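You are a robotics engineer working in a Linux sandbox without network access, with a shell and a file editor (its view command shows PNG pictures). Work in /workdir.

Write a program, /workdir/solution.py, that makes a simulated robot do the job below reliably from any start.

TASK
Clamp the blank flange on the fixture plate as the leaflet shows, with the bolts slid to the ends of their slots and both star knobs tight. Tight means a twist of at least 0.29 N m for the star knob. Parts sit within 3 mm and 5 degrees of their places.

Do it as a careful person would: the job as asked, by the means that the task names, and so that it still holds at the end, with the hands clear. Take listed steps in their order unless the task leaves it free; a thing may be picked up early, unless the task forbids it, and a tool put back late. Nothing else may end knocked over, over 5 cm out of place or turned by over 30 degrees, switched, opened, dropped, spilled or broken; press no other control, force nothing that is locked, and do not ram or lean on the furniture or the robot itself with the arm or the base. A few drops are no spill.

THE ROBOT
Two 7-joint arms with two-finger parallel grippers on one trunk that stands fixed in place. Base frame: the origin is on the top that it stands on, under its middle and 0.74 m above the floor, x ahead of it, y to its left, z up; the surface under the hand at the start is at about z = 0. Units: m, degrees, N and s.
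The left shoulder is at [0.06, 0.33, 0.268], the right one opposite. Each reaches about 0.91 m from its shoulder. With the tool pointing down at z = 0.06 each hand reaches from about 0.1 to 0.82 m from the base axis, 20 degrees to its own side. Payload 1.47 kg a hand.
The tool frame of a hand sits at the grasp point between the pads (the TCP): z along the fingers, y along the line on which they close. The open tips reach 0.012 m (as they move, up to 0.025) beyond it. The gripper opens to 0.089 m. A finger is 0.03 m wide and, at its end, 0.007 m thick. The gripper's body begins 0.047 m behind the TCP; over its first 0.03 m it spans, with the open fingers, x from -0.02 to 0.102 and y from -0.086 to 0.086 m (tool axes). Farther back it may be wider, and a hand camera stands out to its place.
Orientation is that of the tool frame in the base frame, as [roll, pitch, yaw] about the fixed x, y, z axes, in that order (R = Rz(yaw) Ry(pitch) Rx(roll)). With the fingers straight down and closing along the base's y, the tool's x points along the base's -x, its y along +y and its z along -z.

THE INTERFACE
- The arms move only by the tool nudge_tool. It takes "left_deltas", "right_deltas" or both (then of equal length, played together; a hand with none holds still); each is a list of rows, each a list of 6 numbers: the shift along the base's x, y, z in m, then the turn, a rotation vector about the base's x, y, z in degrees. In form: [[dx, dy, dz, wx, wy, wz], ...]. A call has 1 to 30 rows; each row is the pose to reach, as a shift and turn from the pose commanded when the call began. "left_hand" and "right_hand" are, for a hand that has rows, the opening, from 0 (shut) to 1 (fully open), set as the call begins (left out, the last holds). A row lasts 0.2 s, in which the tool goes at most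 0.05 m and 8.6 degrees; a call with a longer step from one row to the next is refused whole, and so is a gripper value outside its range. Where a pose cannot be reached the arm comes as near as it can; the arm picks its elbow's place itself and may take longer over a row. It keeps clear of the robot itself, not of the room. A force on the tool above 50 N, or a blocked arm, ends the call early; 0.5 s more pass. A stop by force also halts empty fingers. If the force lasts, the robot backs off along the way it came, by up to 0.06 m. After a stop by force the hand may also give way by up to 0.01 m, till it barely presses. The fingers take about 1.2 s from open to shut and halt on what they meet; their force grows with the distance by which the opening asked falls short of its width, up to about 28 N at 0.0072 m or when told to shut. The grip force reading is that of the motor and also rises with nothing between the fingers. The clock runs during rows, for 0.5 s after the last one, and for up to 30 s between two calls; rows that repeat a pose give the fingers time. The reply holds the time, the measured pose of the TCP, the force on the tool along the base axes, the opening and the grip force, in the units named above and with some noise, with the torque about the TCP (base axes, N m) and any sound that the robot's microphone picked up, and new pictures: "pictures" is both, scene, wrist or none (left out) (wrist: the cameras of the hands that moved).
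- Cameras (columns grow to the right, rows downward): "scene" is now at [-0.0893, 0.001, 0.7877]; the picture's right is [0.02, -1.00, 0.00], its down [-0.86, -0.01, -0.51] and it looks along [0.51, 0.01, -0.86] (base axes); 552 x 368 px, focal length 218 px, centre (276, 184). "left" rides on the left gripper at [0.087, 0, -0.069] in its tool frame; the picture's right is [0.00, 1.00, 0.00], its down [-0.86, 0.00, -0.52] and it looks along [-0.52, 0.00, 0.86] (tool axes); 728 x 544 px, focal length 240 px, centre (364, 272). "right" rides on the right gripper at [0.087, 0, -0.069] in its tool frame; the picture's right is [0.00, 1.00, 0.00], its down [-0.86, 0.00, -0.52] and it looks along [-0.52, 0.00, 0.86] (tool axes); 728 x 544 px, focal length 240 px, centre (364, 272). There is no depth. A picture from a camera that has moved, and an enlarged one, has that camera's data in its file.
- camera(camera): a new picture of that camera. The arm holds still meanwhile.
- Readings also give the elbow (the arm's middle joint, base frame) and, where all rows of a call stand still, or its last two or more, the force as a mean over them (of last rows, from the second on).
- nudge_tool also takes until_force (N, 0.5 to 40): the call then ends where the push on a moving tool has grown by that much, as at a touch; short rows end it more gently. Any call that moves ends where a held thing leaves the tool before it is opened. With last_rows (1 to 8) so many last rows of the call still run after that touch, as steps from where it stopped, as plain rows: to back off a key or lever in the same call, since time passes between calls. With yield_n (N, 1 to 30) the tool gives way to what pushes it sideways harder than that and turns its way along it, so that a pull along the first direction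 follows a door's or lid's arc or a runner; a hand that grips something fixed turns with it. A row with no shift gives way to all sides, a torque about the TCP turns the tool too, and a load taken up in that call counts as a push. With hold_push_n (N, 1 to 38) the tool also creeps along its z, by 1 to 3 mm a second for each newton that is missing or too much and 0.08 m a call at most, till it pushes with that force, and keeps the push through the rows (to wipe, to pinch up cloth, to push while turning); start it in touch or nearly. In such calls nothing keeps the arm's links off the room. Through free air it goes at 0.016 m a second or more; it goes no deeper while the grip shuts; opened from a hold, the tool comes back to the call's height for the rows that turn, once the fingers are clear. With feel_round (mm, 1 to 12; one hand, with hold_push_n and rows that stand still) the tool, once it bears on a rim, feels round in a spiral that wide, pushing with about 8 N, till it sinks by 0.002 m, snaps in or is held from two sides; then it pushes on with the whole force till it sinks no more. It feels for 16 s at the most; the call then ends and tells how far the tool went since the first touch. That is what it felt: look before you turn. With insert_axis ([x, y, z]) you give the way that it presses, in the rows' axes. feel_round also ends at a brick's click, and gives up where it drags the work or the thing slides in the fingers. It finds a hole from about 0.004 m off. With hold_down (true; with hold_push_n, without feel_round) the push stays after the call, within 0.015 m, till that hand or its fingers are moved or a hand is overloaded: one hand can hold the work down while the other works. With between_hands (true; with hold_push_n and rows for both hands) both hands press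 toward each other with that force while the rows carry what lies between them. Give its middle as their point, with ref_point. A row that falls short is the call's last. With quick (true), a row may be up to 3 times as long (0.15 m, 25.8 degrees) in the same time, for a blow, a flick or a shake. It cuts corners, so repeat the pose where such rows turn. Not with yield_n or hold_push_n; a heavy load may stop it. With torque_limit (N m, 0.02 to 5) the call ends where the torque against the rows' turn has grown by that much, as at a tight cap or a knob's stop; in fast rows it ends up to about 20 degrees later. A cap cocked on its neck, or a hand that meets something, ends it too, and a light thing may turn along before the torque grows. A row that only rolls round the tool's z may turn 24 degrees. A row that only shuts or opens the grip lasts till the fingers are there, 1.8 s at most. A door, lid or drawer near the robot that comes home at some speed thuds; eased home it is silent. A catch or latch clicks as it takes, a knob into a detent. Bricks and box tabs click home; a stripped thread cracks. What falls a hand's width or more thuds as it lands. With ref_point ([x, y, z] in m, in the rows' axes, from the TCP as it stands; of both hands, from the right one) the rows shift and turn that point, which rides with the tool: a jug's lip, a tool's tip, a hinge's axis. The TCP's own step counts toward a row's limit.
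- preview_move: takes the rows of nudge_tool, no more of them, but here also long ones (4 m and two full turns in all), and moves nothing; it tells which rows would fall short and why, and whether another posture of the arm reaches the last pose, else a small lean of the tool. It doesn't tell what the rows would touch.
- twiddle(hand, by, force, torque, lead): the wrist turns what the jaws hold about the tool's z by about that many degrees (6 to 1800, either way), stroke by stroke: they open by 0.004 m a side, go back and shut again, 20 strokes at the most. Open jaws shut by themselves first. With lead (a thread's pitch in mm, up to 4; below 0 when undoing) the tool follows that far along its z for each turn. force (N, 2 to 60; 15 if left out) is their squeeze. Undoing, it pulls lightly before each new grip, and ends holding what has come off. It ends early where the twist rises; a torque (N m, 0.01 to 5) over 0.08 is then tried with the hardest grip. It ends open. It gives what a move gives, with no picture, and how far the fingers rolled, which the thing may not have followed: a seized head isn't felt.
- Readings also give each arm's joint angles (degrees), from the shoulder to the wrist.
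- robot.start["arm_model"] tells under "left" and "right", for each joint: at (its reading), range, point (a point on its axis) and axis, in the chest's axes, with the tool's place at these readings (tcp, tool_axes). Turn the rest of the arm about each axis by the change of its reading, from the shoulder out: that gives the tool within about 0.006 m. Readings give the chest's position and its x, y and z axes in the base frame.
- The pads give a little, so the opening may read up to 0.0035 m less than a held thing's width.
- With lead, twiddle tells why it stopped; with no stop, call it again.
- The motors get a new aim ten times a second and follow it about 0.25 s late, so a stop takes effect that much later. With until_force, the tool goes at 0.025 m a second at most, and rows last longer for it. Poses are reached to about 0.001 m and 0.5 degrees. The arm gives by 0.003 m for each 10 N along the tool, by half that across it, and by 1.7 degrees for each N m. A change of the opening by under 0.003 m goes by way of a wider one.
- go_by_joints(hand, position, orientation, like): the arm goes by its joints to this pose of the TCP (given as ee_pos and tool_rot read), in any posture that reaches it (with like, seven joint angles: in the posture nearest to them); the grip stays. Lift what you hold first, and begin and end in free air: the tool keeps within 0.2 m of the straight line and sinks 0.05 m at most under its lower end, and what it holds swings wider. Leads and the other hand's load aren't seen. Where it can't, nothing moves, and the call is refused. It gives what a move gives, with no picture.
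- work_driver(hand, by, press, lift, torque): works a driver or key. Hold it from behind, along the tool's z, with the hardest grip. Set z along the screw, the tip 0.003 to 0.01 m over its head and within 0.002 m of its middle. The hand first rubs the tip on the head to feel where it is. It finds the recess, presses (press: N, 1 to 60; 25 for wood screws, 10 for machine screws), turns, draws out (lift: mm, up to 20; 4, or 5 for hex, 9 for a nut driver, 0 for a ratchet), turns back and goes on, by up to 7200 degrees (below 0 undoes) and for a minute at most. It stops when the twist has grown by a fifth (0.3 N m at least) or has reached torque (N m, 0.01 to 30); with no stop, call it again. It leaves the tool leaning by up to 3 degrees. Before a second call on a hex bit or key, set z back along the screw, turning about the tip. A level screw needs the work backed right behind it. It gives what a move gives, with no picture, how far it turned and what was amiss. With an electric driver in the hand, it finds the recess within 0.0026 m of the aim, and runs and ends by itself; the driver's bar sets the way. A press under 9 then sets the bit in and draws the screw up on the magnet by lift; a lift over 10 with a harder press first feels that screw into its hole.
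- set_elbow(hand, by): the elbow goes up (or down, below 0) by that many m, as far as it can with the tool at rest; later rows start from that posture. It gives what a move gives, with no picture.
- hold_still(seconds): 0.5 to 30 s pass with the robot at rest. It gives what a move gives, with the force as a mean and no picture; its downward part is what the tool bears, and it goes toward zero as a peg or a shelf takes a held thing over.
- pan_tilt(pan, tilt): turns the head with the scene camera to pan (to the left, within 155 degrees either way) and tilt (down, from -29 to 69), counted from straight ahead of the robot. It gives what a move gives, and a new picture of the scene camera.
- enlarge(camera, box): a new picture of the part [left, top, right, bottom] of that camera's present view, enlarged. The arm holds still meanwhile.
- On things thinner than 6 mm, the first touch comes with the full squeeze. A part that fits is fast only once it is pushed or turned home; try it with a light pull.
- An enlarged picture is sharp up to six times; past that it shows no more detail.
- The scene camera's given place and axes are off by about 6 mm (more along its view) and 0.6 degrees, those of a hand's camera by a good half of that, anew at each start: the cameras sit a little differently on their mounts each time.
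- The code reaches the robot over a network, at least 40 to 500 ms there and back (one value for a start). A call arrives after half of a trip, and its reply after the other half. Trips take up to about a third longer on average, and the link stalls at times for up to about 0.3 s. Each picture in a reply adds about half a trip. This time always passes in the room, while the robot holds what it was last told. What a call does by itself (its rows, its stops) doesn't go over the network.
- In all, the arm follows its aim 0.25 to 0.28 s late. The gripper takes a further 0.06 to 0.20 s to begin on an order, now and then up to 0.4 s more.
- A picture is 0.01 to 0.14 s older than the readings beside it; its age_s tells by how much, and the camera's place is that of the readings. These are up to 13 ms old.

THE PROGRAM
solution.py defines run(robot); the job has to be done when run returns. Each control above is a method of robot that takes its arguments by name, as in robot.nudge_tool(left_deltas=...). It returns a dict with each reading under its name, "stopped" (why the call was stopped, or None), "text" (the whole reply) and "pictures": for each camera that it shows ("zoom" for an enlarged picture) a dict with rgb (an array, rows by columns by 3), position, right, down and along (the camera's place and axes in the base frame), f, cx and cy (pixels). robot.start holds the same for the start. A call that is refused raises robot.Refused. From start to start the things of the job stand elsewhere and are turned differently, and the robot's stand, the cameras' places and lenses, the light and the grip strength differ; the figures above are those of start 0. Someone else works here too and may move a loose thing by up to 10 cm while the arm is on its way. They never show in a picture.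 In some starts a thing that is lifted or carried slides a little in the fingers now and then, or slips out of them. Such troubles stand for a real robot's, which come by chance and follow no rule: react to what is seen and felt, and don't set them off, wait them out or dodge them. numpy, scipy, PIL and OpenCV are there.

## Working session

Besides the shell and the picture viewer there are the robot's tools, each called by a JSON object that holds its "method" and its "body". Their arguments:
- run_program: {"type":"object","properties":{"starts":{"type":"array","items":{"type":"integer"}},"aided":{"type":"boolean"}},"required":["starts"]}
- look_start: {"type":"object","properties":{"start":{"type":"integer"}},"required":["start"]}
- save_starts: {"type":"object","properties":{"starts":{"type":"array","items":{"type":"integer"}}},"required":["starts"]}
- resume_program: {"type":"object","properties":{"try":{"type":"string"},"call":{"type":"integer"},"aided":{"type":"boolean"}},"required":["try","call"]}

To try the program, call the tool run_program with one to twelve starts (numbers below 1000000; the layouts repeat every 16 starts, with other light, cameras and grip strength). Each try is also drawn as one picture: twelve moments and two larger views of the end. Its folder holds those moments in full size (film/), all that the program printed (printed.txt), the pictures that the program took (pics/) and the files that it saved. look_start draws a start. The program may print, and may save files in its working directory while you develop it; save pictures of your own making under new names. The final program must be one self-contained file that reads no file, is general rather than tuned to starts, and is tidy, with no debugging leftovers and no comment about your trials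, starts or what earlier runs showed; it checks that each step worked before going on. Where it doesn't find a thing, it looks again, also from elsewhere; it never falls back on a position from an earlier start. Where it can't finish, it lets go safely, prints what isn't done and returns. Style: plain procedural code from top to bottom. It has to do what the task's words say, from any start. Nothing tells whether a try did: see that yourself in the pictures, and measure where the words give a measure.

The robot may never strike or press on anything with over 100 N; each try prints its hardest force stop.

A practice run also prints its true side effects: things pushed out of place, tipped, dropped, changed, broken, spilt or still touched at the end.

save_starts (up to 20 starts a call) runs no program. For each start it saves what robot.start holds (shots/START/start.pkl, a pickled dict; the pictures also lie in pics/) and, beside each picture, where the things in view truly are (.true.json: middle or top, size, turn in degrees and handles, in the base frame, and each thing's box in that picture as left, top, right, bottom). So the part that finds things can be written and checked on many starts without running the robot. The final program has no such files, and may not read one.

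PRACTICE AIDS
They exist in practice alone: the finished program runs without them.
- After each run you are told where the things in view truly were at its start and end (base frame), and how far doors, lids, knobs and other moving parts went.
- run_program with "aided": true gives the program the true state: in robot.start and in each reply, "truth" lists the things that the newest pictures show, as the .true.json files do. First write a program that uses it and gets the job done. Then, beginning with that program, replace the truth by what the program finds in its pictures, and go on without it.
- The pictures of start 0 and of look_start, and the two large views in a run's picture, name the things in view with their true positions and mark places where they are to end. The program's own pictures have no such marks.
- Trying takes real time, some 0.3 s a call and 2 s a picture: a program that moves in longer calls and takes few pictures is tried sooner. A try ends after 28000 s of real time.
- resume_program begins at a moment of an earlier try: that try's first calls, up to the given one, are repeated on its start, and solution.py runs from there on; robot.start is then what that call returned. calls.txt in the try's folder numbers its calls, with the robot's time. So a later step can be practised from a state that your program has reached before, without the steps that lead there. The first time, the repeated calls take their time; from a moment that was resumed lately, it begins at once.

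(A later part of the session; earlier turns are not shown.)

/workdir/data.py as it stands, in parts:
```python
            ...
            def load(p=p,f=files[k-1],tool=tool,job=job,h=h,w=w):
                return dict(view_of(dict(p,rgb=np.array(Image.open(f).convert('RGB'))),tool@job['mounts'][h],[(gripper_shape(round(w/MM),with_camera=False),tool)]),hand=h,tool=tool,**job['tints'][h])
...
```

```bash
cd /workdir && cat src/80_handle.py src/85_steps.py src/90_run.py
```

```text
# ---------------------------------------------------------------- handling one part

def in_reach(job, hand, pose):
    row = row_to(job, hand, pose)
    text = job['robot'].preview_move(**{f'{hand}_deltas': [(row * share).tolist() for share in (0.5, 1)]})['text']
    return 'fall short' not in text


def confirm(job, hand, part):
    """Measures a resting part afresh from where the hand is."""
    name, middle = part['name'], frame(middle_of(part))
    view = among(hand_view(job, hand, middle[:3, 3], MODELS[name]['radius'] + 0.025), others(job, part))
    yaws = (0, 180) if name == 'strap' else (0,)
    pose, score = examine(name, [middle @ frame(turn=UP * yaw) @ inverse(middle) @ part['pose'] for yaw in yaws], [view], 0.008)
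    if score < SURE:
        raise Lost(part)
    part['pose'] = pose


def take(job, plan):
    """Shuts the fingers on a part with the planned grip."""
    part, hand = plan['part'], plan['hand']
    name, planned = part['name'], part['pose'] @ plan['grip']
    set_fingers(job, hand, plan['opening'])
    if not (travel(job, hand, backed_off(planned, HOVER)) and in_reach(job, hand, planned)):
        job['refused'].append((hand, planned))
        raise Trouble(f'the {hand} arm does not reach the {name}')
    confirm(job, hand, part)
    pose = part['pose'] @ plan['grip']
    if np.linalg.norm(pose[:3, 3] - planned[:3, 3]) > 0.004 or np.linalg.norm(turn_of(pose @ inverse(planned))) > 12:
        raise Trouble(f'the {name} has shifted')
    if not all(glide(job, hand, backed_off(pose, distance), step, until_force=6) for distance, step in ((0.035, 0.01), (0.006, 0.005), (0, 0.003))):
        glide(job, hand, backed_off(pose, HOVER))
        job['refused'].append((hand, planned))
        raise Trouble(f'the fingers meet something at the {name}')
    off = apply(inverse(tool_pose(job, hand)), pose[:3, 3])
    set_fingers(job, hand, 0)
    if abs(opening_of(job, hand) - width_of(name)) > 0.003:
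        set_fingers(job, hand, max(opening_of(job, hand) + SPARE, plan['opening']))
        glide(job, hand, backed_off(pose, HOVER))
        raise Lost(part)
    job['held'] = dict(part=part, hand=hand, grip=plan['grip'] @ frame(-off * [1, 0, 1]))


def lift(job):
    """Lifts the held part off its support, and away from the arm's base if it is near that."""
    hand = job['held']['hand']
    tool = tool_pose(job, hand)
    outward = unit((tool[:3, 3] - job['arms'][hand]['shoulder']) * [1, 1, 0]) * max(0.0, 0.115 - bearing(job, hand, tool[:3, 3])[0])
    glide(job, hand, shifted(backed_off(tool, 0.015), UP * 0.01 + outward), step=0.01)
    check_hold(job)


def measure_hold(job):
    """Measures how the part sits between the fingers; it may have slid or swivelled there."""
    held, pose = job['held'], held_pose(job)
    model, tool = MODELS[held['part']['name']], tool_pose(job, held['hand'])
    view = among(hand_view(job, held['hand'], apply(pose, model['middle']), model['radius'] + 0.015), others(job, held['part']))
    pinch, angles, steps = tool @ frame(UP * 0.015), np.arange(-18, 19, 3), level_shifts(0.008, 0.014, 0.0005)
    swivels = [pinch @ frame(turn=(0, angle, 0)) @ inverse(pinch) @ pose for angle in angles]
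    slides = steps @ tool[:3, [0, 2, 1]].T
    doubts = abs(steps) @ [20, 8, 0] + 0.008 * abs(angles)[:, None]
    scores = np.array([edge_scores(model, swivel, view, slides, 0.0006) for swivel in swivels]) - doubts
    i, j = np.unravel_index(scores.argmax(), scores.shape)
    pose = fit(model, shifted(swivels[i], slides[j]), [view], [0.3, 0.3, 0.3, 0, 0.5, 1], tool[:3, :3], reaches=(1.2, 0.8))
    held['grip'] = inverse(pose) @ tool


def carry(job, pose):
    """Brings the held part to a pose in free air, allowing for how it sits in the fingers."""
    held = job['held']
    for _ in range(3):
        if not travel(job, held['hand'], pose @ held['grip']):
            raise Trouble(f'there is no way for the {held["part"]["name"]}')
        measure_hold(job)
        miss = np.linalg.norm(apply(held_pose(job), MODELS[held['part']['name']]['corners']) - apply(pose, MODELS[held['part']['name']]['corners']), axis=1).max()
        if miss < 0.003:
            return


def push_to(job, pose, force=4):
    """Moves the held part slowly toward a pose till it meets something; gives its height over that pose."""
    glide(job, job['held']['hand'], pose @ job['held']['grip'], step=0.0012, until_force=force)
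    check_hold(job)
    return (held_pose(job) - pose)[2, 3]


def lower(job, target, entry):
    """Lowers the held part into its target.

    If it is held up it is rubbed round the rim; a bolt would swivel at that, and is tried to both sides instead."""
    hand, name = job['held']['hand'], job['held']['part']['name']
    across = job['plate']['pose'][:3, 1] * MM

    def home():
        return (held_pose(job) - target)[2, 3] < min(0.0035, entry / 2)

    for _ in range(3):
        carry(job, shifted(target, UP * (entry + 0.008)))
        for aside in (0, 0, 0.8, -0.8, 1.6, -1.6) if name == 'bolt' else (0,):
            above = shifted(target, UP * (entry + 0.0025) + across * aside)
            for _ in range(2):
                glide(job, hand, above @ job['held']['grip'], step=0.004)
            push_to(job, shifted(held_pose(job), UP * -(entry + 0.006)), force=3.5)
            if home():
                return
        for _ in range(0 if name == 'bolt' else 2):
            nudge(job, hand, np.zeros(6), 3, hold_push_n=7, feel_round=4, insert_axis=[0, 0, -1])
            check_hold(job)
            if home():
                return
        glide(job, hand, shifted(tool_pose(job, hand), UP * (target[2, 3] + entry + 0.008 - held_pose(job)[2, 3])), step=0.005)
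    raise Trouble(f'the {name} does not go into its place')


def let_go(job):
    """Opens the fingers and draws the hand up from the part."""
    part, hand = job['held']['part'], job['held']['hand']
    part['pose'], job['held'] = held_pose(job), None
    set_fingers(job, hand, width_of(part['name']) + SPARE)
    glide(job, hand, shifted(backed_off(tool_pose(job, hand), 0.02), UP * 0.03), step=0.012)


def set_down(job, target):
    """Sets the held part down on the table."""
    part = job['held']['part']
    carry(job, shifted(target, UP * 0.012))
    push_to(job, shifted(target, UP * -0.005), force=3)
    let_go(job)
    part['pose'] = target


def table_places(job, part):
    """Upright poses for a part on open places that the hands reach straight from above, the nearest first."""
    spots = apply(job['plate']['pose'], level_shifts(0.24, 0.52, 0.04))
    spots = spots[[0.27 < min(bearing(job, hand, spot)[0] for hand in HANDS) < 0.5 and spot[0] > 0.12 for spot in spots]]
    rooms = np.linalg.norm(obstacles(others(job, part))[::3, None, :2] - spots[:, :2], axis=2).min(0)
    spots = spots[rooms > min(MODELS[part['name']]['radius'] + 0.05, np.sort(rooms)[-4])]
    ways_there = np.linalg.norm(spots - middle_of(part), axis=1) + np.linalg.norm(spots - job['plate']['pose'][:3, 3], axis=1)
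    return [pose for spot in spots[np.argsort(ways_there)][:6:2] for pose in alike(part['name'], frame(spot))]


def plan_relay(job, part):
    """A plan to set a part upright on an open place, from where it can be taken better."""
    plan = choose_grip(job, part, table_places(job, part), 0)
    return dict(plan, cost=plan['cost'] + 6, relay=True)


def put_away(job):
    """Sets the held part down on an open place, or else where it came from."""
    held = job['held']
    part, cloud = held['part'], obstacles(others(job, held['part']))
    places = sorted(table_places(job, part), key=lambda place: place_strain(job, held['hand'], part['name'], place @ held['grip'], 0, cloud))
    for place in places[:3] + [part['pose']]:
        try:
            return set_down(job, place)
        except Trouble:
            if job['held'] is None:
                return
    raise Stuck(f'there is no place to set the {part["name"]} down')


def find_again(job, part):
    """Looks for a lost part, first near its last place and then everywhere."""
    job['things'] = others(job, part)
    place = middle_of(part) * [1, 1, 0]
    views = look_at(job, place, 0.2, 3, height=0.18)
    for fallen in (False, True):
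        if missing(job)[part['name']]:
            find_parts(job, views, place, (0.2, 0.2), fallen)
    look_everywhere(job, part['name'], views)


def look_everywhere(job, name, views):
    for turn in (0, 20):
        if missing(job)[name]:
            views = views + [view for hand in HANDS for view in look_over_table(job, hand, turn)]
        for fallen in (False, True):
            if missing(job)[name]:
                search_table(job, views, fallen)


# ---------------------------------------------------------------- the steps of the leaflet

# In the leaflet's order and in mm: a seat's distance to either side of the plate's middle, its
# height, and how far the part is lowered after it first meets anything.
SEATS = dict(bolt=(87, 12, 22), post=(128, 22, 12), plug=(0, 20, 14), flange=(0, 44, 22),
             strap=(95.5, 54, 36), washer=(87, 68, 22), knob=(87, 76, 4.2))
POCKET = np.array([-0.068, 0, 0])
GIVE = np.array([0.15, 0.15, 0.3]) * MM
THREAD_START = 0.0098
LEAD = 0.00175
SNUG, TIGHT = 0.12, 0.42


def seat_of(job, name, side):
    aside, height, _ = SEATS[name]
    return job['plate']['pose'] @ frame((0, aside * side * MM, height * MM), UP * -90 * side)


def mouth_of(job, name, side):
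    """Where a part comes to rest when it is lowered: a bolt before its slot, a knob on top of its thread."""
    mouth = seat_of(job, name, side)
    if name in ('washer', 'knob'):
        mouth[:2, 3] += 0.75 * (job['seated']['bolt', side]['pose'] - mouth)[:2, 3]
    return shifted(mouth, dict(bolt=job['plate']['pose'][:3, :3] @ POCKET, knob=UP * THREAD_START).get(name, 0 * UP))


def suits_step(job, name, hand, pose):
    """Whether a tool pose will do for what follows the lowering: pushing a bolt squarely, turning a knob."""
    if name == 'bolt':
        return abs(pose[:3, 1] @ job['plate']['pose'][:3, 0]) > 0.95
    if name == 'knob':
        angles = posture(job['arms'][hand], pose)
        return lean_of(pose) > 179 and angles is not None and angles[6] * job['arms'][hand]['signs'][6] < 20
    return True


def loose_parts(job, names):
    return [thing for thing in others(job, *job['seated'].values()) if thing['name'] in names]


def plan_step(job, name, side):
    """The best plan to bring a loose part of a kind to its seat, or else to a better place, or to clear the way to it."""
    parts, targets = loose_parts(job, [name]), alike(name, mouth_of(job, name, side))
    plan = cheapest(choose_grip(job, part, targets, SEATS[name][2] * MM, functools.partial(suits_step, job, name)) for part in parts)
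    if plan['cost'] > 9:
        plan = cheapest([plan, *(plan_relay(job, part) for part in parts if not part.get('relayed'))])
    if plan['cost'] == np.inf:
        near = [other for other in loose_parts(job, SEATS) if any(np.linalg.norm(middle_of(other) - middle_of(part)) < 0.14 for part in parts)]
        plan = cheapest(plan_relay(job, other) for other in near)
    if plan['cost'] == np.inf:
        raise Stuck(f'there is no way to grip the {name}')
    return plan


def slide_home(job, pocket):
    """Slides the held bolt from the pocket along its slot till it meets the end, giving way to the slot's walls."""
    hand, along = job['held']['hand'], job['plate']['pose'][:3, 0]
    push_to(job, shifted(pocket, UP * (held_pose(job) - pocket)[2, 3]))
    left = -POCKET[0]
    for _ in range(8):
        force = reading(job, hand, 'contact_force')
        give = (force - along * (force @ along)) * GIVE
        nudge(job, hand, np.r_[along * min(left + 0.005, 0.026) + give, 0, 0, 0], 8, until_force=8)
        check_hold(job)
        before, left = left, -POCKET[0] - (held_pose(job) - pocket)[:3, 3] @ along
        if left < 0.002 and before - left < min(before + 0.005, 0.026) - 0.002:
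            return
    raise Trouble('the bolt does not slide to the end of its slot')


def wound(job, hand):
    """How far the wrist is turned clockwise from the middle of its range."""
    return reading(job, hand, 'joint angles')[6] * job['arms'][hand]['signs'][6]


def screw_tight(job, seat):
    """Turns the held knob down its bolt, stroke by stroke, and then tight."""
    hand, snug = job['held']['hand'], False
    last_height = seat[2, 3] + grips('knob')[0][1][2, 3]
    height = last_height + THREAD_START
    for _ in range(16):
        if not snug:
            turn, before = 125 - wound(job, hand), wound(job, hand)
            snug = not nudge(job, hand, [0, 0, -LEAD * turn / 360, 0, 0, -turn], int(np.ceil(turn / 20)), torque_limit=SNUG)
            height = max(height - LEAD * (wound(job, hand) - before) / 360, last_height)
            check_hold(job)
        twists = [0, 0]
        while snug and wound(job, hand) < 150:
            nudge(job, hand, [0, 0, 0, 0, 0, -5])
            twists.append(abs(reading(job, hand, 'moment')[2]))
            if min(twists[-2:]) > TIGHT - 0.03 and np.mean(twists[-2:]) > TIGHT:
                return
            snug = len(twists) < 8 or np.mean(twists[-3:]) > SNUG / 2
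        held, job['held'] = job['held'], None
        set_fingers(job, hand, 0.062)
        turn = (wound(job, hand) + 130) // 60 * 60
        nudge(job, hand, [0, 0, 0, 0, 0, turn], int(np.ceil(turn / 22)))
        glide(job, hand, pointing_down((*seat[:2, 3], height), yaw_of(tool_pose(job, hand))))
        set_fingers(job, hand, 0)
        job['held'] = dict(held, grip=grips('knob')[0][1])
        check_hold(job)
    raise Trouble('the knob does not get tight')


def measure_on_plate(job, part, views):
    """Measures an upright part on the plate afresh, by its edges alone; tells whether it shows there."""
    views = [dict(among(view, others(job, part)), table=None) for view in views]
    pose, _ = examine(part['name'], [part['pose']], views, 0.008)
    shows = bool(views) and match(MODELS[part['name']], pose, views, 0.0008) > 0.33
    if shows:
        part['pose'] = pose
    return shows


def check_seat(job, hand, part, side):
    """Makes sure that a part that was let go sits in its seat, and sees whether it has dragged the bolt."""
    name, seat = part['name'], seat_of(job, part['name'], side)
    part['pose'] = frame((*part['pose'][:2, 3], seat[2, 3]), UP * yaw_of(part['pose']))
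    middle, half_width = middle_of(part), MODELS[name]['radius'] + 0.025
    views = [hand_view(job, hand, middle, half_width)]
    if not measure_on_plate(job, part, views):
        views = look_at(job, middle, half_width, 2, middle[2] + 0.09)
        if not measure_on_plate(job, part, views):
            raise Lost(part)
    if name in ('strap', 'washer'):
        measure_on_plate(job, job['seated']['bolt', side], views)
    if name == 'bolt' and np.linalg.norm((part['pose'] - seat)[:3, 3]) > 0.002:
        raise Trouble('the bolt is not at the end of its slot')


def try_step(job, name, side):
    """One attempt at a step; gives the part if it is then in its seat."""
    if not loose_parts(job, [name]):
        look_everywhere(job, name, [])
    if not loose_parts(job, [name]):
        raise Stuck(f'no {name} is to be found')
    plan = plan_step(job, name, side)
    take(job, plan)
    lift(job)
    if plan.get('relay'):
        set_down(job, plan['target'])
        plan['part']['relayed'] = True
        return None
    try:
        lower(job, plan['target'], plan['entry'])
    except Trouble:
        if job['held'] is not None:
            job['refused'].append((plan['hand'], plan['target'] @ plan['grip']))
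        raise
    if name == 'bolt':
        slide_home(job, plan['target'])
    if name == 'knob':
        screw_tight(job, seat_of(job, name, side))
    let_go(job)
    check_seat(job, plan['hand'], plan['part'], side)
    return plan['part']


def fit_part(job, name, side):
    """Does one step of the leaflet on one side."""
    for _ in range(12):
        try:
            part = try_step(job, name, side)
            if part is not None:
                job['seated'][name, side] = part
                return
        except Lost as lost:
            print(f'{lost}; looking for it')
            find_again(job, lost.part)
        except Trouble as trouble:
            print(f'{trouble}; trying again')
            if job['held'] is not None:
                put_away(job)
    raise Stuck(f'the {name} does not come into its place')


def run(robot):
    arms = {hand: arm_model(robot.start, hand) for hand in HANDS}
    body = [dict(name='mast', pose=frame())] + [dict(name='column', pose=frame(arm['shoulder'] * [1, 1, 0])) for arm in arms.values()]
    job = dict(robot=robot, now=dict(robot.start), arms=arms, things=body, mounts=dict.fromkeys(HANDS, MOUNT),
               tints={hand: {} for hand in HANDS}, held=None, parked=set(), refused=[], seated={},
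               keep_off=obstacles([dict(column, name='keep_off') for column in body[1:]]))
    clear_the_view(job)
    find_plate_and_leaflet(job)
    survey(job)
    for name, (aside, _, _) in SEATS.items():
        for side in (1, -1) if aside else (1,):
            fit_part(job, name, side)
    for hand in HANDS:
        park(job, hand)
```

{"method": "run_program", "body": {"starts": [259,260,261,270,271,269], "aided": true}}

```text
start 259: the program ran to its end; ended at 816 s after 465 calls; force stops 0; side effects: none; picture: runs/022_start259/film.png
truly, at the start (base frame, m): centring plug middle [0.155, 0.232, 0.023], turned -92.0 degrees; blank flange middle [0.402, 0.215, 0.016], turned -177.0 degrees; heel post middle [0.333, 0.379, 0.02], turned -75.0 degrees; slot bolt middle [0.106, -0.088, 0.039], turned -41.0 degrees; clamp strap middle [0.377, -0.437, 0.007], turned 45.0 degrees; thick washer middle [0.153, -0.338, 0.004], turned 96.0 degrees; heel post middle [0.163, 0.084, 0.02], turned -61.0 degrees; slot bolt middle [0.34, -0.35, 0.039], turned 41.0 degrees; clamp strap middle [0.226, -0.34, 0.007], turned 95.0 degrees; thick washer middle [0.195, -0.199, 0.004], turned -44.0 degrees; star knob middle [0.345, -0.271, 0.015], turned -93.0 degrees; leaflet middle [0.544, -0.087, 0.133], turned -87.0 degrees; pin holder middle [0.265, 0.27, 0.011], turned -90.0 degrees
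truly, at the end (base frame, m): centring plug middle [0.34, -0.03, 0.043], turned -89.0 degrees; blank flange middle [0.34, -0.03, 0.06], turned 152.0 degrees; heel post middle [0.34, -0.158, 0.042], turned -134.0 degrees; slot bolt middle [0.339, -0.117, 0.052], turned -4.0 degrees; clamp strap middle [0.34, 0.066, 0.061], turned 90.0 degrees; thick washer middle [0.34, -0.117, 0.072], turned -174.0 degrees; heel post middle [0.34, 0.098, 0.042], turned -62.0 degrees; clamp strap middle [0.34, -0.125, 0.061], turned -91.0 degrees; star knob middle [0.339, -0.117, 0.091], turned 19.0 degrees; star knob middle [0.339, 0.057, 0.091], turned -99.0 degrees
the knob is not where it was; looking for it
cpu 160 MB 370

start 260: the program ran to its end; ended at 836 s after 436 calls; force stops 1, the hardest at 50 N; side effects: none; picture: runs/022_start260/film.png
truly, at the start (base frame, m): centring plug middle [0.163, 0.25, 0.023], turned 86.0 degrees; blank flange middle [0.561, 0.491, 0.016], turned -174.0 degrees; slot bolt middle [0.407, -0.108, 0.039], turned 110.0 degrees; clamp strap middle [0.18, 0.062, 0.007], turned -102.0 degrees; thick washer middle [0.388, -0.18, 0.004], turned 1.0 degrees; heel post middle [0.345, 0.413, 0.02], turned -29.0 degrees; slot bolt middle [0.422, -0.038, 0.039], turned -117.0 degrees; clamp strap middle [0.498, -0.098, 0.007], turned 5.0 degrees; thick washer middle [0.287, -0.233, 0.004], turned 75.0 degrees; star knob middle [0.15, -0.056, 0.015], turned -77.0 degrees; star knob middle [0.23, -0.079, 0.015], turned -42.0 degrees; leaflet middle [0.613, 0.164, 0.133], turned -92.0 degrees; pin holder middle [0.265, 0.47, 0.011], turned -90.0 degrees
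truly, at the end (base frame, m): centring plug middle [0.34, 0.17, 0.043], turned 149.0 degrees; blank flange middle [0.34, 0.17, 0.06], turned 157.0 degrees; heel post middle [0.34, 0.042, 0.042], turned -101.0 degrees; clamp strap middle [0.34, 0.265, 0.061], turned 90.0 degrees; heel post middle [0.34, 0.298, 0.042], turned -79.0 degrees; clamp strap middle [0.339, 0.075, 0.061], turned -90.0 degrees; thick washer middle [0.34, 0.083, 0.072], turned 128.0 degrees; star knob middle [0.34, 0.257, 0.091], turned -97.0 degrees; star knob middle [0.34, 0.083, 0.091], turned -90.0 degrees; pin holder middle [0.265, 0.47, 0.011], turned -90.0 degrees
cpu 188 MB 378

start 261: the program ran to its end; ended at 790 s after 438 calls; force stops 0; side effects: none; picture: runs/022_start261/film.png
truly, at the start (base frame, m): centring plug middle [0.097, 0.226, 0.023], turned 45.0 degrees; blank flange middle [0.443, 0.401, 0.016], turned -21.0 degrees; heel post middle [0.328, 0.468, 0.02], turned -60.0 degrees; slot bolt middle [0.413, -0.141, 0.039], turned -79.0 degrees; clamp strap middle [0.273, -0.182, 0.007], turned -19.0 degrees; thick washer middle [0.081, -0.099, 0.004], turned 59.0 degrees; heel post middle [0.44, 0.122, 0.02], turned 4.0 degrees; slot bolt middle [0.189, 0.1, 0.039], turned -41.0 degrees; clamp strap middle [0.293, -0.421, 0.007], turned -122.0 degrees; thick washer middle [0.282, -0.325, 0.004], turned -81.0 degrees; star knob middle [0.495, -0.239, 0.015], turned 2.0 degrees; star knob middle [0.395, -0.301, 0.015], turned 90.0 degrees; leaflet middle [0.605, 0.078, 0.133], turned -91.0 degrees; pin holder middle [0.265, 0.37, 0.011], turned -90.0 degrees
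truly, at the end (base frame, m): centring plug middle [0.34, 0.07, 0.043], turned -15.0 degrees; blank flange middle [0.34, 0.07, 0.06], turned -80.0 degrees; clamp strap middle [0.34, 0.166, 0.061], turned 90.0 degrees; thick washer middle [0.34, 0.157, 0.072], turned 58.0 degrees; heel post middle [0.34, -0.058, 0.042], turned 128.0 degrees; slot bolt middle [0.34, -0.017, 0.052], turned -94.0 degrees; clamp strap middle [0.34, -0.025, 0.061], turned -90.0 degrees; thick washer middle [0.34, -0.017, 0.072], turned 8.0 degrees; star knob middle [0.339, 0.157, 0.091], turned 29.0 degrees; star knob middle [0.34, -0.017, 0.091], turned 26.0 degrees
the plug is not where it was; looking for it
the strap is not where it was; looking for it
cpu 163 MB 366

start 270: the program ran to its end; ended at 672 s after 353 calls; force stops 0; side effects: fx washer0 on the floor; picture: runs/022_start270/film.png
truly, at the start (base frame, m): centring plug middle [0.174, 0.095, 0.023], turned -125.0 degrees; blank flange middle [0.508, 0.38, 0.016], turned -95.0 degrees; heel post middle [0.406, 0.475, 0.02], turned 162.0 degrees; slot bolt middle [0.41, -0.262, 0.039], turned -175.0 degrees; clamp strap middle [0.381, -0.175, 0.007], turned 43.0 degrees; thick washer middle [0.212, -0.061, 0.004], turned 172.0 degrees; heel post middle [0.495, 0.271, 0.02], turned 20.0 degrees; slot bolt middle [0.154, -0.315, 0.039], turned -70.0 degrees; clamp strap middle [0.126, -0.002, 0.007], turned 70.0 degrees; thick washer middle [0.231, -0.309, 0.004], turned -161.0 degrees; star knob middle [0.197, -0.137, 0.015], turned -109.0 degrees; star knob middle [0.507, -0.289, 0.015], turned 50.0 degrees; leaflet middle [0.6, 0.008, 0.133], turned -90.0 degrees; pin holder middle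 [0.265, 0.37, 0.011], turned -90.0 degrees
truly, at the end (base frame, m): centring plug middle [0.34, 0.07, 0.043], turned -94.0 degrees; blank flange middle [0.34, 0.07, 0.06], turned -125.0 degrees; heel post middle [0.34, 0.198, 0.042], turned 102.0 degrees; slot bolt middle [0.34, 0.157, 0.051], turned -90.0 degrees; clamp strap middle [0.34, -0.026, 0.061], turned -90.0 degrees; heel post middle [0.34, -0.058, 0.042], turned -39.0 degrees; slot bolt middle [0.34, -0.017, 0.051], turned 0.0 degrees; clamp strap middle [0.339, 0.165, 0.061], turned 90.0 degrees; thick washer middle [0.375, -0.026, 0.038], turned -61.0 degrees; star knob middle [0.197, -0.137, 0.015], turned -109.0 degrees; star knob middle [0.507, -0.289, 0.015], turned 50.0 degrees
the washer is not where it was; looking for it
the washer is not where it was; looking for it
the washer is not where it was; looking for it
the washer is not where it was; looking for it
Traceback (most recent call last):
  File "solution.py", line 1584, in run
    _run(_Spy(robot))
    ~~~~^^^^^^^^^^^^^
  File "solution.py", line 1469, in run
    fit_part(job, name, side)
    ~~~~~~~~^^^^^^^^^^^^^^^^^
  File "solution.py", line 1534, in g
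    r = f(*a, **k)
  File "solution.py", line 1444, in fit_part
    part = try_step(job, name, side)
  File "solution.py", line 1418, in try_step
    plan = plan_step(job, name, side)
  File "solution.py", line 1534, in g
    r = f(*a, **k)
  File "solution.py", line 1332, in plan_step
    raise Stuck(f'there is no way to grip the {name}')
<run_path>.Stuck: there is no way to grip the washer

cpu 214 MB 366

start 271: the program ran to its end; ended at 801 s after 424 calls; force stops 0; side effects: none; picture: runs/022_start271/film.png
truly, at the start (base frame, m): blank flange middle [0.484, 0.31, 0.016], turned 166.0 degrees; heel post middle [0.323, 0.21, 0.02], turned 5.0 degrees; slot bolt middle [0.158, -0.117, 0.039], turned 54.0 degrees; thick washer middle [0.131, -0.224, 0.004], turned -163.0 degrees; heel post middle [0.119, 0.17, 0.02], turned 114.0 degrees; slot bolt middle [0.222, -0.283, 0.039], turned 174.0 degrees; clamp strap middle [0.294, -0.444, 0.007], turned 24.0 degrees; thick washer middle [0.225, -0.232, 0.004], turned 8.0 degrees; star knob middle [0.405, -0.251, 0.015], turned 67.0 degrees; star knob middle [0.337, -0.352, 0.015], turned 43.0 degrees; leaflet middle [0.57, -0.098, 0.133], turned -95.0 degrees; pin holder middle [0.265, 0.27, 0.011], turned -90.0 degrees
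truly, at the end (base frame, m): centring plug middle [0.34, -0.03, 0.043], turned -26.0 degrees; blank flange middle [0.34, -0.03, 0.06], turned 107.0 degrees; heel post middle [0.34, 0.098, 0.042], turned 35.0 degrees; clamp strap middle [0.34, -0.126, 0.061], turned -91.0 degrees; thick washer middle [0.34, -0.117, 0.072], turned -133.0 degrees; heel post middle [0.34, -0.158, 0.042], turned -95.0 degrees; clamp strap middle [0.34, 0.066, 0.061], turned 90.0 degrees; star knob middle [0.339, -0.117, 0.091], turned -150.0 degrees; star knob middle [0.34, 0.057, 0.091], turned 85.0 degrees
cpu 146 MB 384

start 269: the program ran to its end; ended at 846 s after 448 calls; force stops 0; side effects: none; picture: runs/022_start269/film.png
truly, at the start (base frame, m): centring plug middle [0.225, 0.123, 0.023], turned -17.0 degrees; blank flange middle [0.422, 0.434, 0.016], turned -46.0 degrees; heel post middle [0.266, 0.251, 0.02], turned 3.0 degrees; slot bolt middle [0.097, -0.183, 0.039], turned -67.0 degrees; clamp strap middle [0.189, 0.013, 0.007], turned -50.0 degrees; thick washer middle [0.354, -0.172, 0.004], turned -108.0 degrees; heel post middle [0.418, 0.293, 0.02], turned 137.0 degrees; slot bolt middle [0.341, -0.223, 0.039], turned -165.0 degrees; clamp strap middle [0.496, -0.304, 0.007], turned -180.0 degrees; thick washer middle [0.166, -0.318, 0.004], turned 73.0 degrees; star knob middle [0.225, -0.171, 0.015], turned 162.0 degrees; star knob middle [0.249, -0.42, 0.015], turned 80.0 degrees; leaflet middle [0.59, 0.059, 0.133], turned -96.0 degrees; pin holder middle [0.265, 0.37, 0.011], turned -90.0 degrees
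truly, at the end (base frame, m): centring plug middle [0.34, 0.07, 0.043], turned -47.0 degrees; blank flange middle [0.34, 0.07, 0.06], turned -108.0 degrees; heel post middle [0.34, -0.058, 0.042], turned 34.0 degrees; slot bolt middle [0.339, -0.017, 0.052], turned -94.0 degrees; clamp strap middle [0.34, 0.165, 0.061], turned 89.0 degrees; heel post middle [0.34, 0.198, 0.042], turned 79.0 degrees; clamp strap middle [0.34, -0.025, 0.061], turned -90.0 degrees; thick washer middle [0.34, -0.017, 0.072], turned 163.0 degrees; star knob middle [0.339, 0.157, 0.091], turned 146.0 degrees; star knob middle [0.339, -0.017, 0.091], turned 68.0 degrees
the strap is not where it was; looking for it
cpu 170 MB 370
```

```bash
cd /workdir && sed -n '/===== washer 1/,$p' runs/022_start270/debug.txt | cut -c1-260
```

```text
[223] ===== washer 1 t 430.5
[223] plan_step left cost 0.6 relay None open 0.042 at [ 0.2124 -0.0615  0.    ] pitch 0 yaw -90
[228] confirm 1.38 moved [-0.3  0.5  0. ] err [ 0.1 -0.   0. ] yaw -0.4 tilt 0.0/0
[232] take width 0.0275
[236] measure_hold change [ 0.5 -0.   3.5] [ 0.   0.1 -0. ] err [0.2 0.7 0.7] yaw -0.5 tilt 0.1/0
[238] measure_hold change [ 0. -0.  0.] [ 0.  0. -0.] err [-0.2 -0.4  1.1] yaw -0.1 tilt 0.1/0
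[239]    stop nudge_tool {} stopped in row 1 (left hand): the held thing left the tool; the commanded pose is now the measured one []
[241] check_hold raises Lost the washer is not where it was
[241] push_to raises Lost the washer is not where it was
[241] lower raises Lost the washer is not where it was
[248] detect nothing
[248] detect washer(0.503,0.052,90) 0.40
[254] find_again last [0.3406 0.1578 0.0834]
[254] plan_step right cost 7.6 relay None open 0.042 at [ 0.2318 -0.3088 -0.    ] pitch 20 yaw -90
[260] confirm 1.30 moved [-0.1  0.3  0. ] err [ 0.7  0.6 -0. ] yaw 0.1 tilt 0.0/0
[264] take width 0.028
[267]    stop go_by_joints {'hand': 'right'} stopped (right hand): the held thing left the tool; the commanded pose is now the measured one []
[267] check_hold raises Lost the washer is not where it was
[267] lower raises Lost the washer is not where it was
[274] detect washer(0.343,-0.098,0) 0.47
[279] find_again last [ 0.3796 -0.0357  0.1086]
[279] plan_step right cost 3.9 relay None open 0.042 at [ 0.3413 -0.0946 -0.    ] pitch 0 yaw 90
[284] confirm 0.81 moved [-0.8 -2.  -0. ] err [-34.5 -70.6 -34. ] yaw -0.2 tilt 0.0/180
[290] take raises Lost the washer is not where it was
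[297] detect washer(0.344,-0.099,0) 0.51
[302] find_again last [ 0.3405 -0.0966 -0.    ]
[302] plan_step right cost 4.0 relay None open 0.042 at [ 0.3411 -0.0944  0.    ] pitch 0 yaw 90
[307] confirm 0.68 moved [-0.5 -0.3  0. ] err [-34.3 -68.7 -34. ] yaw -0.2 tilt 0.0/180
[313] take raises Lost the washer is not where it was
[320] detect nothing
[320] detect washer(0.503,-0.039,90) 0.42
[353] detect nothing
[353] detect washer(0.504,0.058,90) 0.78
[353] find_again last [ 0.3407 -0.0947  0.    ]
[353] plan_step raises Stuck there is no way to grip the washer
[353] fit_part raises Stuck there is no way to grip the washer
```

View /workdir/runs/022_start270/film.png

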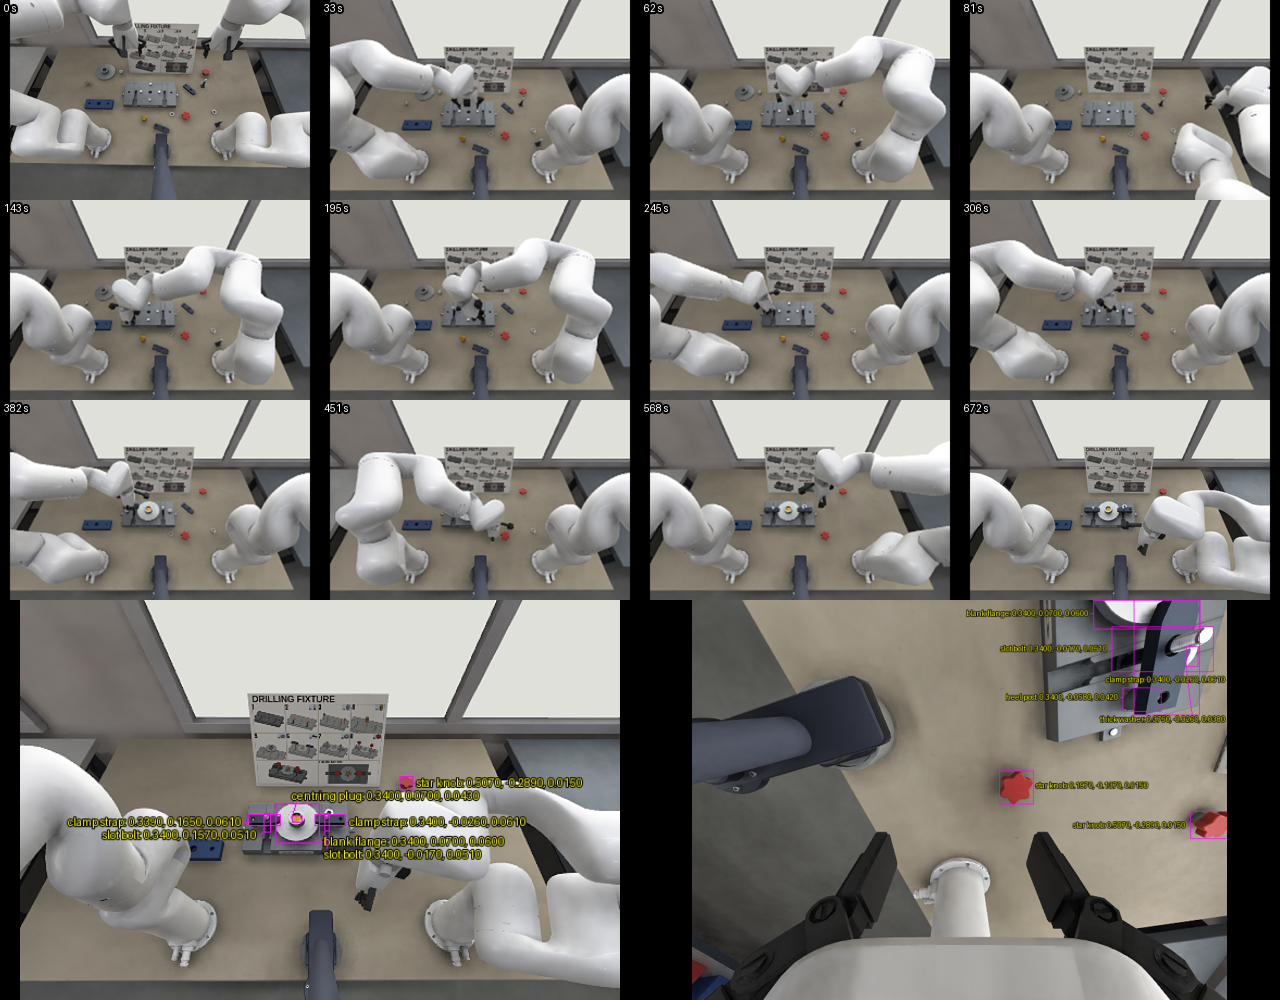

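```bash
cd /workdir && for s in 259 260 261 269 271; do echo "#### $s"; grep -B4 -A8 -E "left the tool|raises|REFUSED" runs/022_start$s/debug.txt | cut -c1-220; done | head -220
```

```text
#### 259
[337] measure_on_plate knob True score 0.75 err [ 1.2  0.5 -0.3] yaw -0.1 tilt 0.0/0
[337] check_seat [ 0.2  0.5 -0. ]
[337] ===== knob -1 t 631.5
[337] plan_step right cost 10.2 relay True open 0.059 at [ 0.1512 -0.4262 -0.    ] pitch 30 yaw 60
[343] confirm raises Lost the knob is not where it was
[343] take raises Lost the knob is not where it was
[350] detect knob(0.246,-0.452,0) 1.09
[350] find_again last [ 0.1512 -0.4262 -0.    ]
[350] plan_step right cost 3.5 relay None open 0.059 at [ 0.2461 -0.4523 -0.    ] pitch 0 yaw 30
[354] confirm 1.12 moved [ 0.6 -0.2 -0. ] err [ 0.7 -0.5 -0.3] yaw 0.5 tilt 0.0/0
[358] take width 0.0444
[362] measure_hold change [-1.4  0.   1.6] [ 0.  -0.1 -0.2] err [-0.8  0.3 -2.1] yaw -0.6 tilt 0.2/0
[365] push_to left [ 0.  -0.9 -2. ] F [ 0.5 -0.2 -0.2] stop
[365] lower off [ 0.2 -0.1 -1.4]
#### 260
#### 261
[135] measure_on_plate post True score 0.85 err [ 0.5  0.1 -0.4] yaw 0.0 tilt 0.0/0
[135] check_seat [ 0.1  0.  -0. ]
[135] ===== plug 1 t 238.3
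[135] plan_step left cost 7.1 relay None open 0.043 at [0.0966 0.2261 0.    ] pitch 30 yaw 0
[141] confirm raises Lost the plug is not where it was
[141] take raises Lost the plug is not where it was
[148] detect plug(0.041,0.212,0) 0.99
[148] find_again last [0.0966 0.2261 0.    ]
[148] plan_step left cost 7.2 relay None open 0.043 at [0.0414 0.2118 0.    ] pitch 30 yaw -135
[152] confirm 0.92 moved [0.1 0.8 0. ] err [0.5 0.6 0. ] yaw -0.3 tilt 0.0/0
[156] take width 0.0296
[161] measure_hold change [ 0.1 -0.1 -1. ] [-0.   0.1  0.1] err [ 0.6 -0.3  0.6] yaw 0.2 tilt 0.2/0
[164] push_to left [  0.8  -0.3 -15.7] F [-0.7  0.  -1.9] stop
[165]    stop nudge_tool {'hold_push_n': 7, 'feel_round': 4, 'insert_axis': [0, 0, -1]} None []
--
[209] ===== strap -1 t 405.6
[209] plan_step right cost 1.9 relay None open 0.042 at [ 0.2926 -0.4201 -0.    ] pitch 0 yaw 90
[214] confirm 1.30 moved [ 0.1 -0.5 -0. ] err [-0.4  0.3 -0. ] yaw -0.6 tilt 0.0/0
[218] take width 0.0281
[219] check_hold raises Lost the strap is not where it was
[226] detect strap(0.292,-0.421,0) 1.14
[226] find_again last [ 0.292  -0.421   0.0249]
[226] plan_step right cost 1.9 relay None open 0.042 at [ 0.2925 -0.4205 -0.    ] pitch 0 yaw 90
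[230] confirm 1.30 moved [-0.2 -0.2 -0. ] err [-0.7  0.3 -0. ] yaw -0.1 tilt 0.0/0
[234] take width 0.0278
[238] measure_hold change [-0.  -0.1 -0. ] [-0. -0. -0.] err [ 0.1 -0.4  0.3] yaw 0.0 tilt 0.2/0
[241] push_to left [ 0.   0.5 -3.1] F [ 0.3 -0.4 -2.8] stop
[241] lower off [ 0.4 -0.2  0.2]
#### 269
[198] check_seat [-1.3 -0.7 -0. ]
[198] ===== strap -1 t 382.7
[198] plan_step right cost 1.2 relay None open 0.042 at [ 0.4953 -0.3036 -0.    ] pitch 0 yaw 90
[204] confirm 1.28 moved [ 0.   0.1 -0. ] err [-0.6  0.5 -0. ] yaw 0.2 tilt 0.0/0
[210] take raises Lost the strap is not where it was
[217] detect strap(0.479,-0.391,0) 1.21
[217] find_again last [ 0.4954 -0.3035 -0.    ]
[217] plan_step right cost 0.6 relay None open 0.042 at [ 0.4793 -0.3907  0.    ] pitch 0 yaw 90
[221] confirm 1.27 moved [ 0.1  0.8 -0. ] err [-0.6  1.1  0. ] yaw 0.3 tilt 0.0/0
[225] take width 0.0282
[229] measure_hold change [-0.1 -0.4  0. ] [-0.  -0.  -0.2] err [-1.6 -0.1 -0.8] yaw 0.0 tilt 0.1/0
[232] push_to left [ 0.1 -0.1 -3.8] F [ 0.1 -0.4 -2.8] stop
[232] lower off [-0.2 -0.3  0.1]
#### 271
```

```bash
cd /workdir && for d in runs/019_* runs/022_*; do echo "#### $d"; python3 - "$d" <<'E'
import re,sys,os
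p=sys.argv[1]+'/debug.txt'
if os.path.exists(p):
    cur=''
    for l in open(p):
        if '=====' in l: cur=' '.join(l.split()[2:4])
        m=re.search(r'measure_hold change \[([^\]]*)\] \[([^\]]*)\]',l)
        if m:
            v=[float(x) for x in m.group(1).split()]; r=[float(x) for x in m.group(2).split()]
            if max(map(abs,v))>1.2 or max(map(abs,r))>2.5: print('  ',l.split()[0],cur,v,r, l[l.find('err'):].strip())
        if 'left the tool' in l: print('  ',l.split()[0],cur,'SLIP',l.split()[2])
E
done
```

```text
#### runs/019_start257
   [124] post -1 [-1.4, -0.1, -0.1] [-0.0, -2.9, -0.0] err [-0.2  0.  -0.3] yaw 0.1 tilt 2.9/0
   [284] knob 1 [-1.4, -0.0, 1.1] [-0.0, 0.0, -0.3] err [-0.2  0.6 -1.2] yaw -0.8 tilt 0.3/0
   [414] knob -1 [-1.5, -0.1, 0.6] [-0.0, 0.2, -0.2] err [-0.2 -0.2 -0.7] yaw -0.2 tilt 0.2/0
#### runs/019_start259
   [93] bolt -1 [8.4, -0.1, -4.7] [0.0, 8.9, -0.4] err [-0.6 -0.4  0.2] yaw -3.9 tilt 8.8/10
#### runs/019_start260
   [109] post 1 SLIP go_by_joints
   [129] post 1 [-1.9, 0.0, -0.1] [0.0, -2.8, 0.0] err [-0.6 -1.2 -0.7] yaw -0.1 tilt 3.0/0
   [249] washer 1 [-0.0, 0.1, 2.5] [0.0, -0.0, -0.0] err [-0.6  0.7  0.3] yaw -0.1 tilt 0.1/1
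   [265] washer -1 SLIP nudge_tool
   [393] knob -1 [1.4, -0.0, 0.0] [0.0, 3.0, -0.0] err [0.3 0.4 0.3] yaw -0.1 tilt 2.9/1
#### runs/019_start261
#### runs/019_start263
   [136] post -1 [-0.2, 0.2, 4.4] [0.0, -0.1, 0.0] err [ 0.1  0.2 -0.5] yaw -0.0 tilt 0.2/0
   [249] washer -1 [-0.1, 0.2, 2.9] [0.0, 0.0, 0.0] err [ 0.  -0.5 -0.5] yaw -0.1 tilt 0.1/0
   [266] knob 1 [0.1, 0.2, 8.5] [0.0, -0.2, -0.1] err [-0.9 -0.4 -1.6] yaw -0.6 tilt 0.2/0
   [359] knob -1 [0.8, 0.1, 2.0] [-0.0, 3.1, 0.0] err [0.6 0.5 0.8] yaw 0.1 tilt 3.0/0
#### runs/019_start270
   [60] bolt 1 [-0.0, -0.2, 1.5] [-0.0, 0.1, 0.1] err [-0.9 -0.6 -0.8] yaw -0.1 tilt 0.0/0
   [67] bolt 1 [7.1, -0.1, 0.3] [-0.0, 6.1, 0.0] err [-0.3 -0.6 -7.1] yaw 1.3 tilt 6.2/14
   [76] bolt 1 [6.4, -0.1, -1.5] [-0.0, 6.1, 0.1] err [ 0.1  0.8 -9.7] yaw 1.0 tilt 5.9/20
   [78] bolt 1 [-0.1, 0.1, -2.0] [-0.0, -0.0, 0.3] err [ 0.1  0.3 -7.5] yaw 1.7 tilt 0.2/14
#### runs/022_start259
   [84] bolt -1 [-1.3, 0.2, -0.1] [-0.0, -0.2, 0.1] err [ 0.1  0.4 -0.1] yaw -0.1 tilt 0.2/1
   [108] post 1 [-1.6, -0.1, 1.4] [-0.0, 0.0, 0.0] err [-0.1  0.  -2.1] yaw -0.1 tilt 0.1/1
   [270] knob 1 [-1.0, -0.0, 1.5] [0.0, 0.0, -0.2] err [-0.4 -0.7 -1.3] yaw 0.2 tilt 0.3/1
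   [362] knob -1 [-1.4, 0.0, 1.6] [0.0, -0.1, -0.2] err [-0.8  0.3 -2.1] yaw -0.6 tilt 0.2/0
#### runs/022_start260
   [280] knob 1 [1.4, -0.1, 1.6] [-0.0, 3.0, 0.1] err [ 1.3 -0.4  0.1] yaw -0.2 tilt 2.8/0
#### runs/022_start261
   [59] bolt 1 [1.3, -0.0, 1.1] [-0.0, 0.3, 0.2] err [0.2 0.5 0.9] yaw 0.7 tilt 0.4/1
   [128] post -1 [-1.3, -0.1, -0.0] [0.0, -2.9, 0.0] err [ 0.5 -0.3  0. ] yaw -0.1 tilt 3.1/0
   [295] knob 1 [-1.0, -0.1, 4.6] [-0.0, 0.0, -0.0] err [-0.5 -1.  -1.5] yaw -0.1 tilt 0.1/0
#### runs/022_start269
   [86] bolt -1 [0.1, -0.0, -2.4] [-0.0, 0.1, 0.4] err [-0.   0.3  2.5] yaw -0.2 tilt 0.3/1
   [172] flange 1 [-0.4, -0.1, 3.1] [-0.0, -0.2, -0.0] err [-0.7  0.1 -0.4] yaw 0.0 tilt 0.4/0
   [285] knob 1 [-0.5, -0.2, 3.5] [-0.0, 0.1, -0.1] err [-0.3 -1.2 -1.4] yaw 0.1 tilt 0.0/0
   [364] knob -1 [2.3, -0.1, -0.6] [-0.0, 5.8, 0.2] err [0.  0.1 0. ] yaw -0.1 tilt 5.7/3
#### runs/022_start270
   [172] flange 1 [-0.4, -0.1, 3.6] [-0.0, -0.2, 0.0] err [-0.1  0.3 -0. ] yaw 0.1 tilt 0.2/0
   [214] strap -1 [-0.4, -0.1, 4.0] [-0.0, 0.3, -0.2] err [ 0.3  0.3 -0.6] yaw 0.4 tilt 0.5/1
   [236] washer 1 [0.5, -0.0, 3.5] [0.0, 0.1, -0.0] err [0.2 0.7 0.7] yaw -0.5 tilt 0.1/0
   [239] washer 1 SLIP nudge_tool
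   [267] washer 1 SLIP go_by_joints
#### runs/022_start271
   [276] knob 1 [-1.5, -0.2, 1.0] [0.0, 0.1, -0.3] err [-0.5 -0.4 -1.2] yaw 0.3 tilt 0.2/1
   [353] knob -1 [1.4, -0.2, -0.5] [-0.0, 3.0, 0.2] err [ 0.4  0.9 -0. ] yaw -0.0 tilt 2.9/1
```

```bash
cd /workdir && python3 - <<'E'
import pickle, numpy as np
L=pickle.load(open('runs/022_start270/log.pkl','rb'))
for i in list(range(228,243))+list(range(260,270)):
    n,kw,r=L[i]
    h='left' if i<250 else 'right'
    w=[ (t['centre'],t['tilt']) for t in r.get('truth') or [] if 'washer' in t['name']]
    print(i,n,r.get('time'),r.get(h+'_ee_pos'),r.get(h+'_gripper_width'),r.get(h+'_gripper_force'),r.get(h+'_contact_force'),r.get('stopped'),w, [l for l in r['text'].split('\n') if 'sound' in l or 'hear' in l])
E
ls runs/022_start270/pics | sed -n '60,100p' | tr '\n' ' '
```

```text
228 enlarge None None None None None None [([0.212, -0.061, 0.004], 0), ([0.231, -0.309, 0.004], 0)] []
229 nudge_tool 446.7 [0.2125, -0.0606, 0.0619] 0.0418 0.1 [-0.3, -0.7, -0.2] None [([0.212, -0.061, 0.004], 0), ([0.231, -0.309, 0.004], 0)] []
230 nudge_tool 448.6 [0.2107, -0.0611, 0.0312] 0.0418 0.1 [0.5, 0.7, -0.4] None [([0.212, -0.061, 0.004], 0), ([0.231, -0.309, 0.004], 0)] []
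231 nudge_tool 449.8 [0.2134, -0.0616, 0.0272] 0.0418 0.0 [-0.4, -0.3, 0.0] None [([0.212, -0.061, 0.004], 0), ([0.231, -0.309, 0.004], 0)] []
232 nudge_tool 451.1 [0.2133, -0.0615, 0.0272] 0.0275 22.0 [-0.5, 0.6, 0.2] None [([0.213, -0.061, 0.004], 0), ([0.231, -0.309, 0.004], 0)] []
233 nudge_tool 452.4 [0.2144, -0.0611, 0.052] 0.0275 21.8 [0.5, -0.1, 0.5] None [([0.214, -0.061, 0.029], 0), ([0.231, -0.309, 0.004], 0)] []
234 go_by_joints 454.1 [0.2138, -0.0612, 0.1523] 0.0268 22.4 [0.1, -0.7, -0.7] None [([0.214, -0.061, 0.125], 0), ([0.231, -0.309, 0.004], 0)] []
235 go_by_joints 455.8 [0.3401, 0.1576, 0.1254] 0.0268 21.9 [0.6, -0.5, -0.2] None [([0.34, 0.158, 0.098], 0), ([0.231, -0.309, 0.004], 0)] []
236 enlarge None None None None None None [([0.34, 0.157, 0.098], 0), ([0.231, -0.309, 0.004], 0)] []
237 go_by_joints 457.5 [0.3397, 0.1565, 0.1289] 0.0268 21.7 [0.5, -0.1, 0.9] None [([0.34, 0.157, 0.102], 0), ([0.231, -0.309, 0.004], 0)] []
238 enlarge None None None None None None [([0.34, 0.157, 0.101], 0), ([0.231, -0.309, 0.004], 0)] []
239 nudge_tool 459.2 [0.3396, 0.1565, 0.1289] 0.0 16.4 [1.0, -0.2, -0.1] stopped in row 1 (left hand): the held thing left the tool; the commanded pose is now the measured one [([0.167, 0.148, 0.014], 100), ([0.231, -0.309, 0.004], 0)] []
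240 nudge_tool 460.3 [0.3396, 0.1567, 0.1232] 0.0 16.8 [-0.2, -0.4, 0.0] None [([-0.128, 0.073, -0.279], 92), ([0.231, -0.309, 0.004], 0)] []
241 nudge_tool 463.2 [0.3406, 0.1577, 0.1142] 0.0 17.1 [1.0, -0.7, -0.1] stopped in row 11 (left hand): the force on the tool changed by as much as was asked; the commanded pose now lies on the row's line, as far along as the tool got [([-0.783, 0.025, -0.726], 90), ([0.231, -0.309, 0.004], 0)] ['heard: thud, thud']
242 nudge_tool 465.5 [0.3396, 0.1578, 0.1139] 0.0885 0.0 [0.4, 0.2, -0.5] None [([-1.118, 0.004, -0.726], 90), ([0.231, -0.309, 0.004], 0)] []
260 enlarge None None None None None None [([-1.256, -0.004, -0.726], 90), ([0.231, -0.309, 0.004], 0)] []
261 nudge_tool 509.5 [0.2424, -0.3104, 0.0636] 0.0419 0.0 [-0.3, 0.0, 0.6] None [([-1.256, -0.004, -0.726], 90), ([0.231, -0.309, 0.004], 0)] []
262 nudge_tool 511.4 [0.2319, -0.3068, 0.036] 0.0419 0.0 [0.0, 0.0, -0.3] None [([-1.256, -0.004, -0.726], 90), ([0.231, -0.309, 0.004], 0)] []
263 nudge_tool 512.5 [0.2304, -0.3089, 0.0313] 0.0419 0.0 [0.0, -0.9, 0.6] None [([-1.256, -0.004, -0.726], 90), ([0.231, -0.309, 0.004], 0)] []
264 nudge_tool 514.3 [0.2304, -0.3088, 0.0314] 0.028 21.4 [-0.1, -0.9, -0.6] None [([-1.256, -0.004, -0.726], 90), ([0.231, -0.309, 0.004], 0)] []
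265 nudge_tool 515.7 [0.2369, -0.3094, 0.0545] 0.028 21.9 [0.8, -0.1, -0.7] None [([-1.256, -0.004, -0.726], 90), ([0.238, -0.31, 0.027], 0)] []
266 go_by_joints 517.1 [0.2496, -0.3094, 0.1263] 0.028 22.3 [-0.3, 0.3, -0.6] None [([-1.256, -0.004, -0.726], 90), ([0.25, -0.309, 0.099], 0)] []
267 go_by_joints 519.5 [0.3791, -0.0344, 0.1399] 0.0 17.0 [-1.7, 1.4, -0.8] stopped (right hand): the held thing left the tool; the commanded pose is now the measured one [([-1.256, -0.004, -0.726], 90), ([0.375, -0.026, 0.038], 180)] []
268 nudge_tool 521.6 [0.3813, -0.0387, 0.1406] 0.0888 0.1 [0.3, -0.3, 0.0] None [([-1.256, -0.004, -0.726], 90), ([0.375, -0.026, 0.038], 180)] []
269 go_by_joints 523.1 [0.3795, -0.0353, 0.1801] 0.0888 0.1 [1.1, 0.0, 0.0] None [([-1.256, -0.004, -0.726], 90), ([0.375, -0.026, 0.038], 180)] []
112_zoom.png 119_zoom.json 119_zoom.png 129_zoom.json 129_zoom.png 137_zoom.json 137_zoom.png 143_zoom.json 143_zoom.png 153_zoom.json 153_zoom.png 161_zoom.json 161_zoom.png 167_zoom.json 167_zoom.png 177_zoom.json 177_zoom.png 183_zoom.json 183_zoom.png 190_zoom.json 190_zoom.png 199_zoom.json 199_zoom.png 202_zoom.json 202_zoom.png 209_zoom.json 209_zoom.png 215_zoom.json 215_zoom.png 224_zoom.json 224_zoom.png 231_zoom.json 231_zoom.png 236_zoom.json 236_zoom.png 245_zoom.json 245_zoom.png 247_zoom.json 247_zoom.png 255_zoom.json 255_zoom.png 
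```

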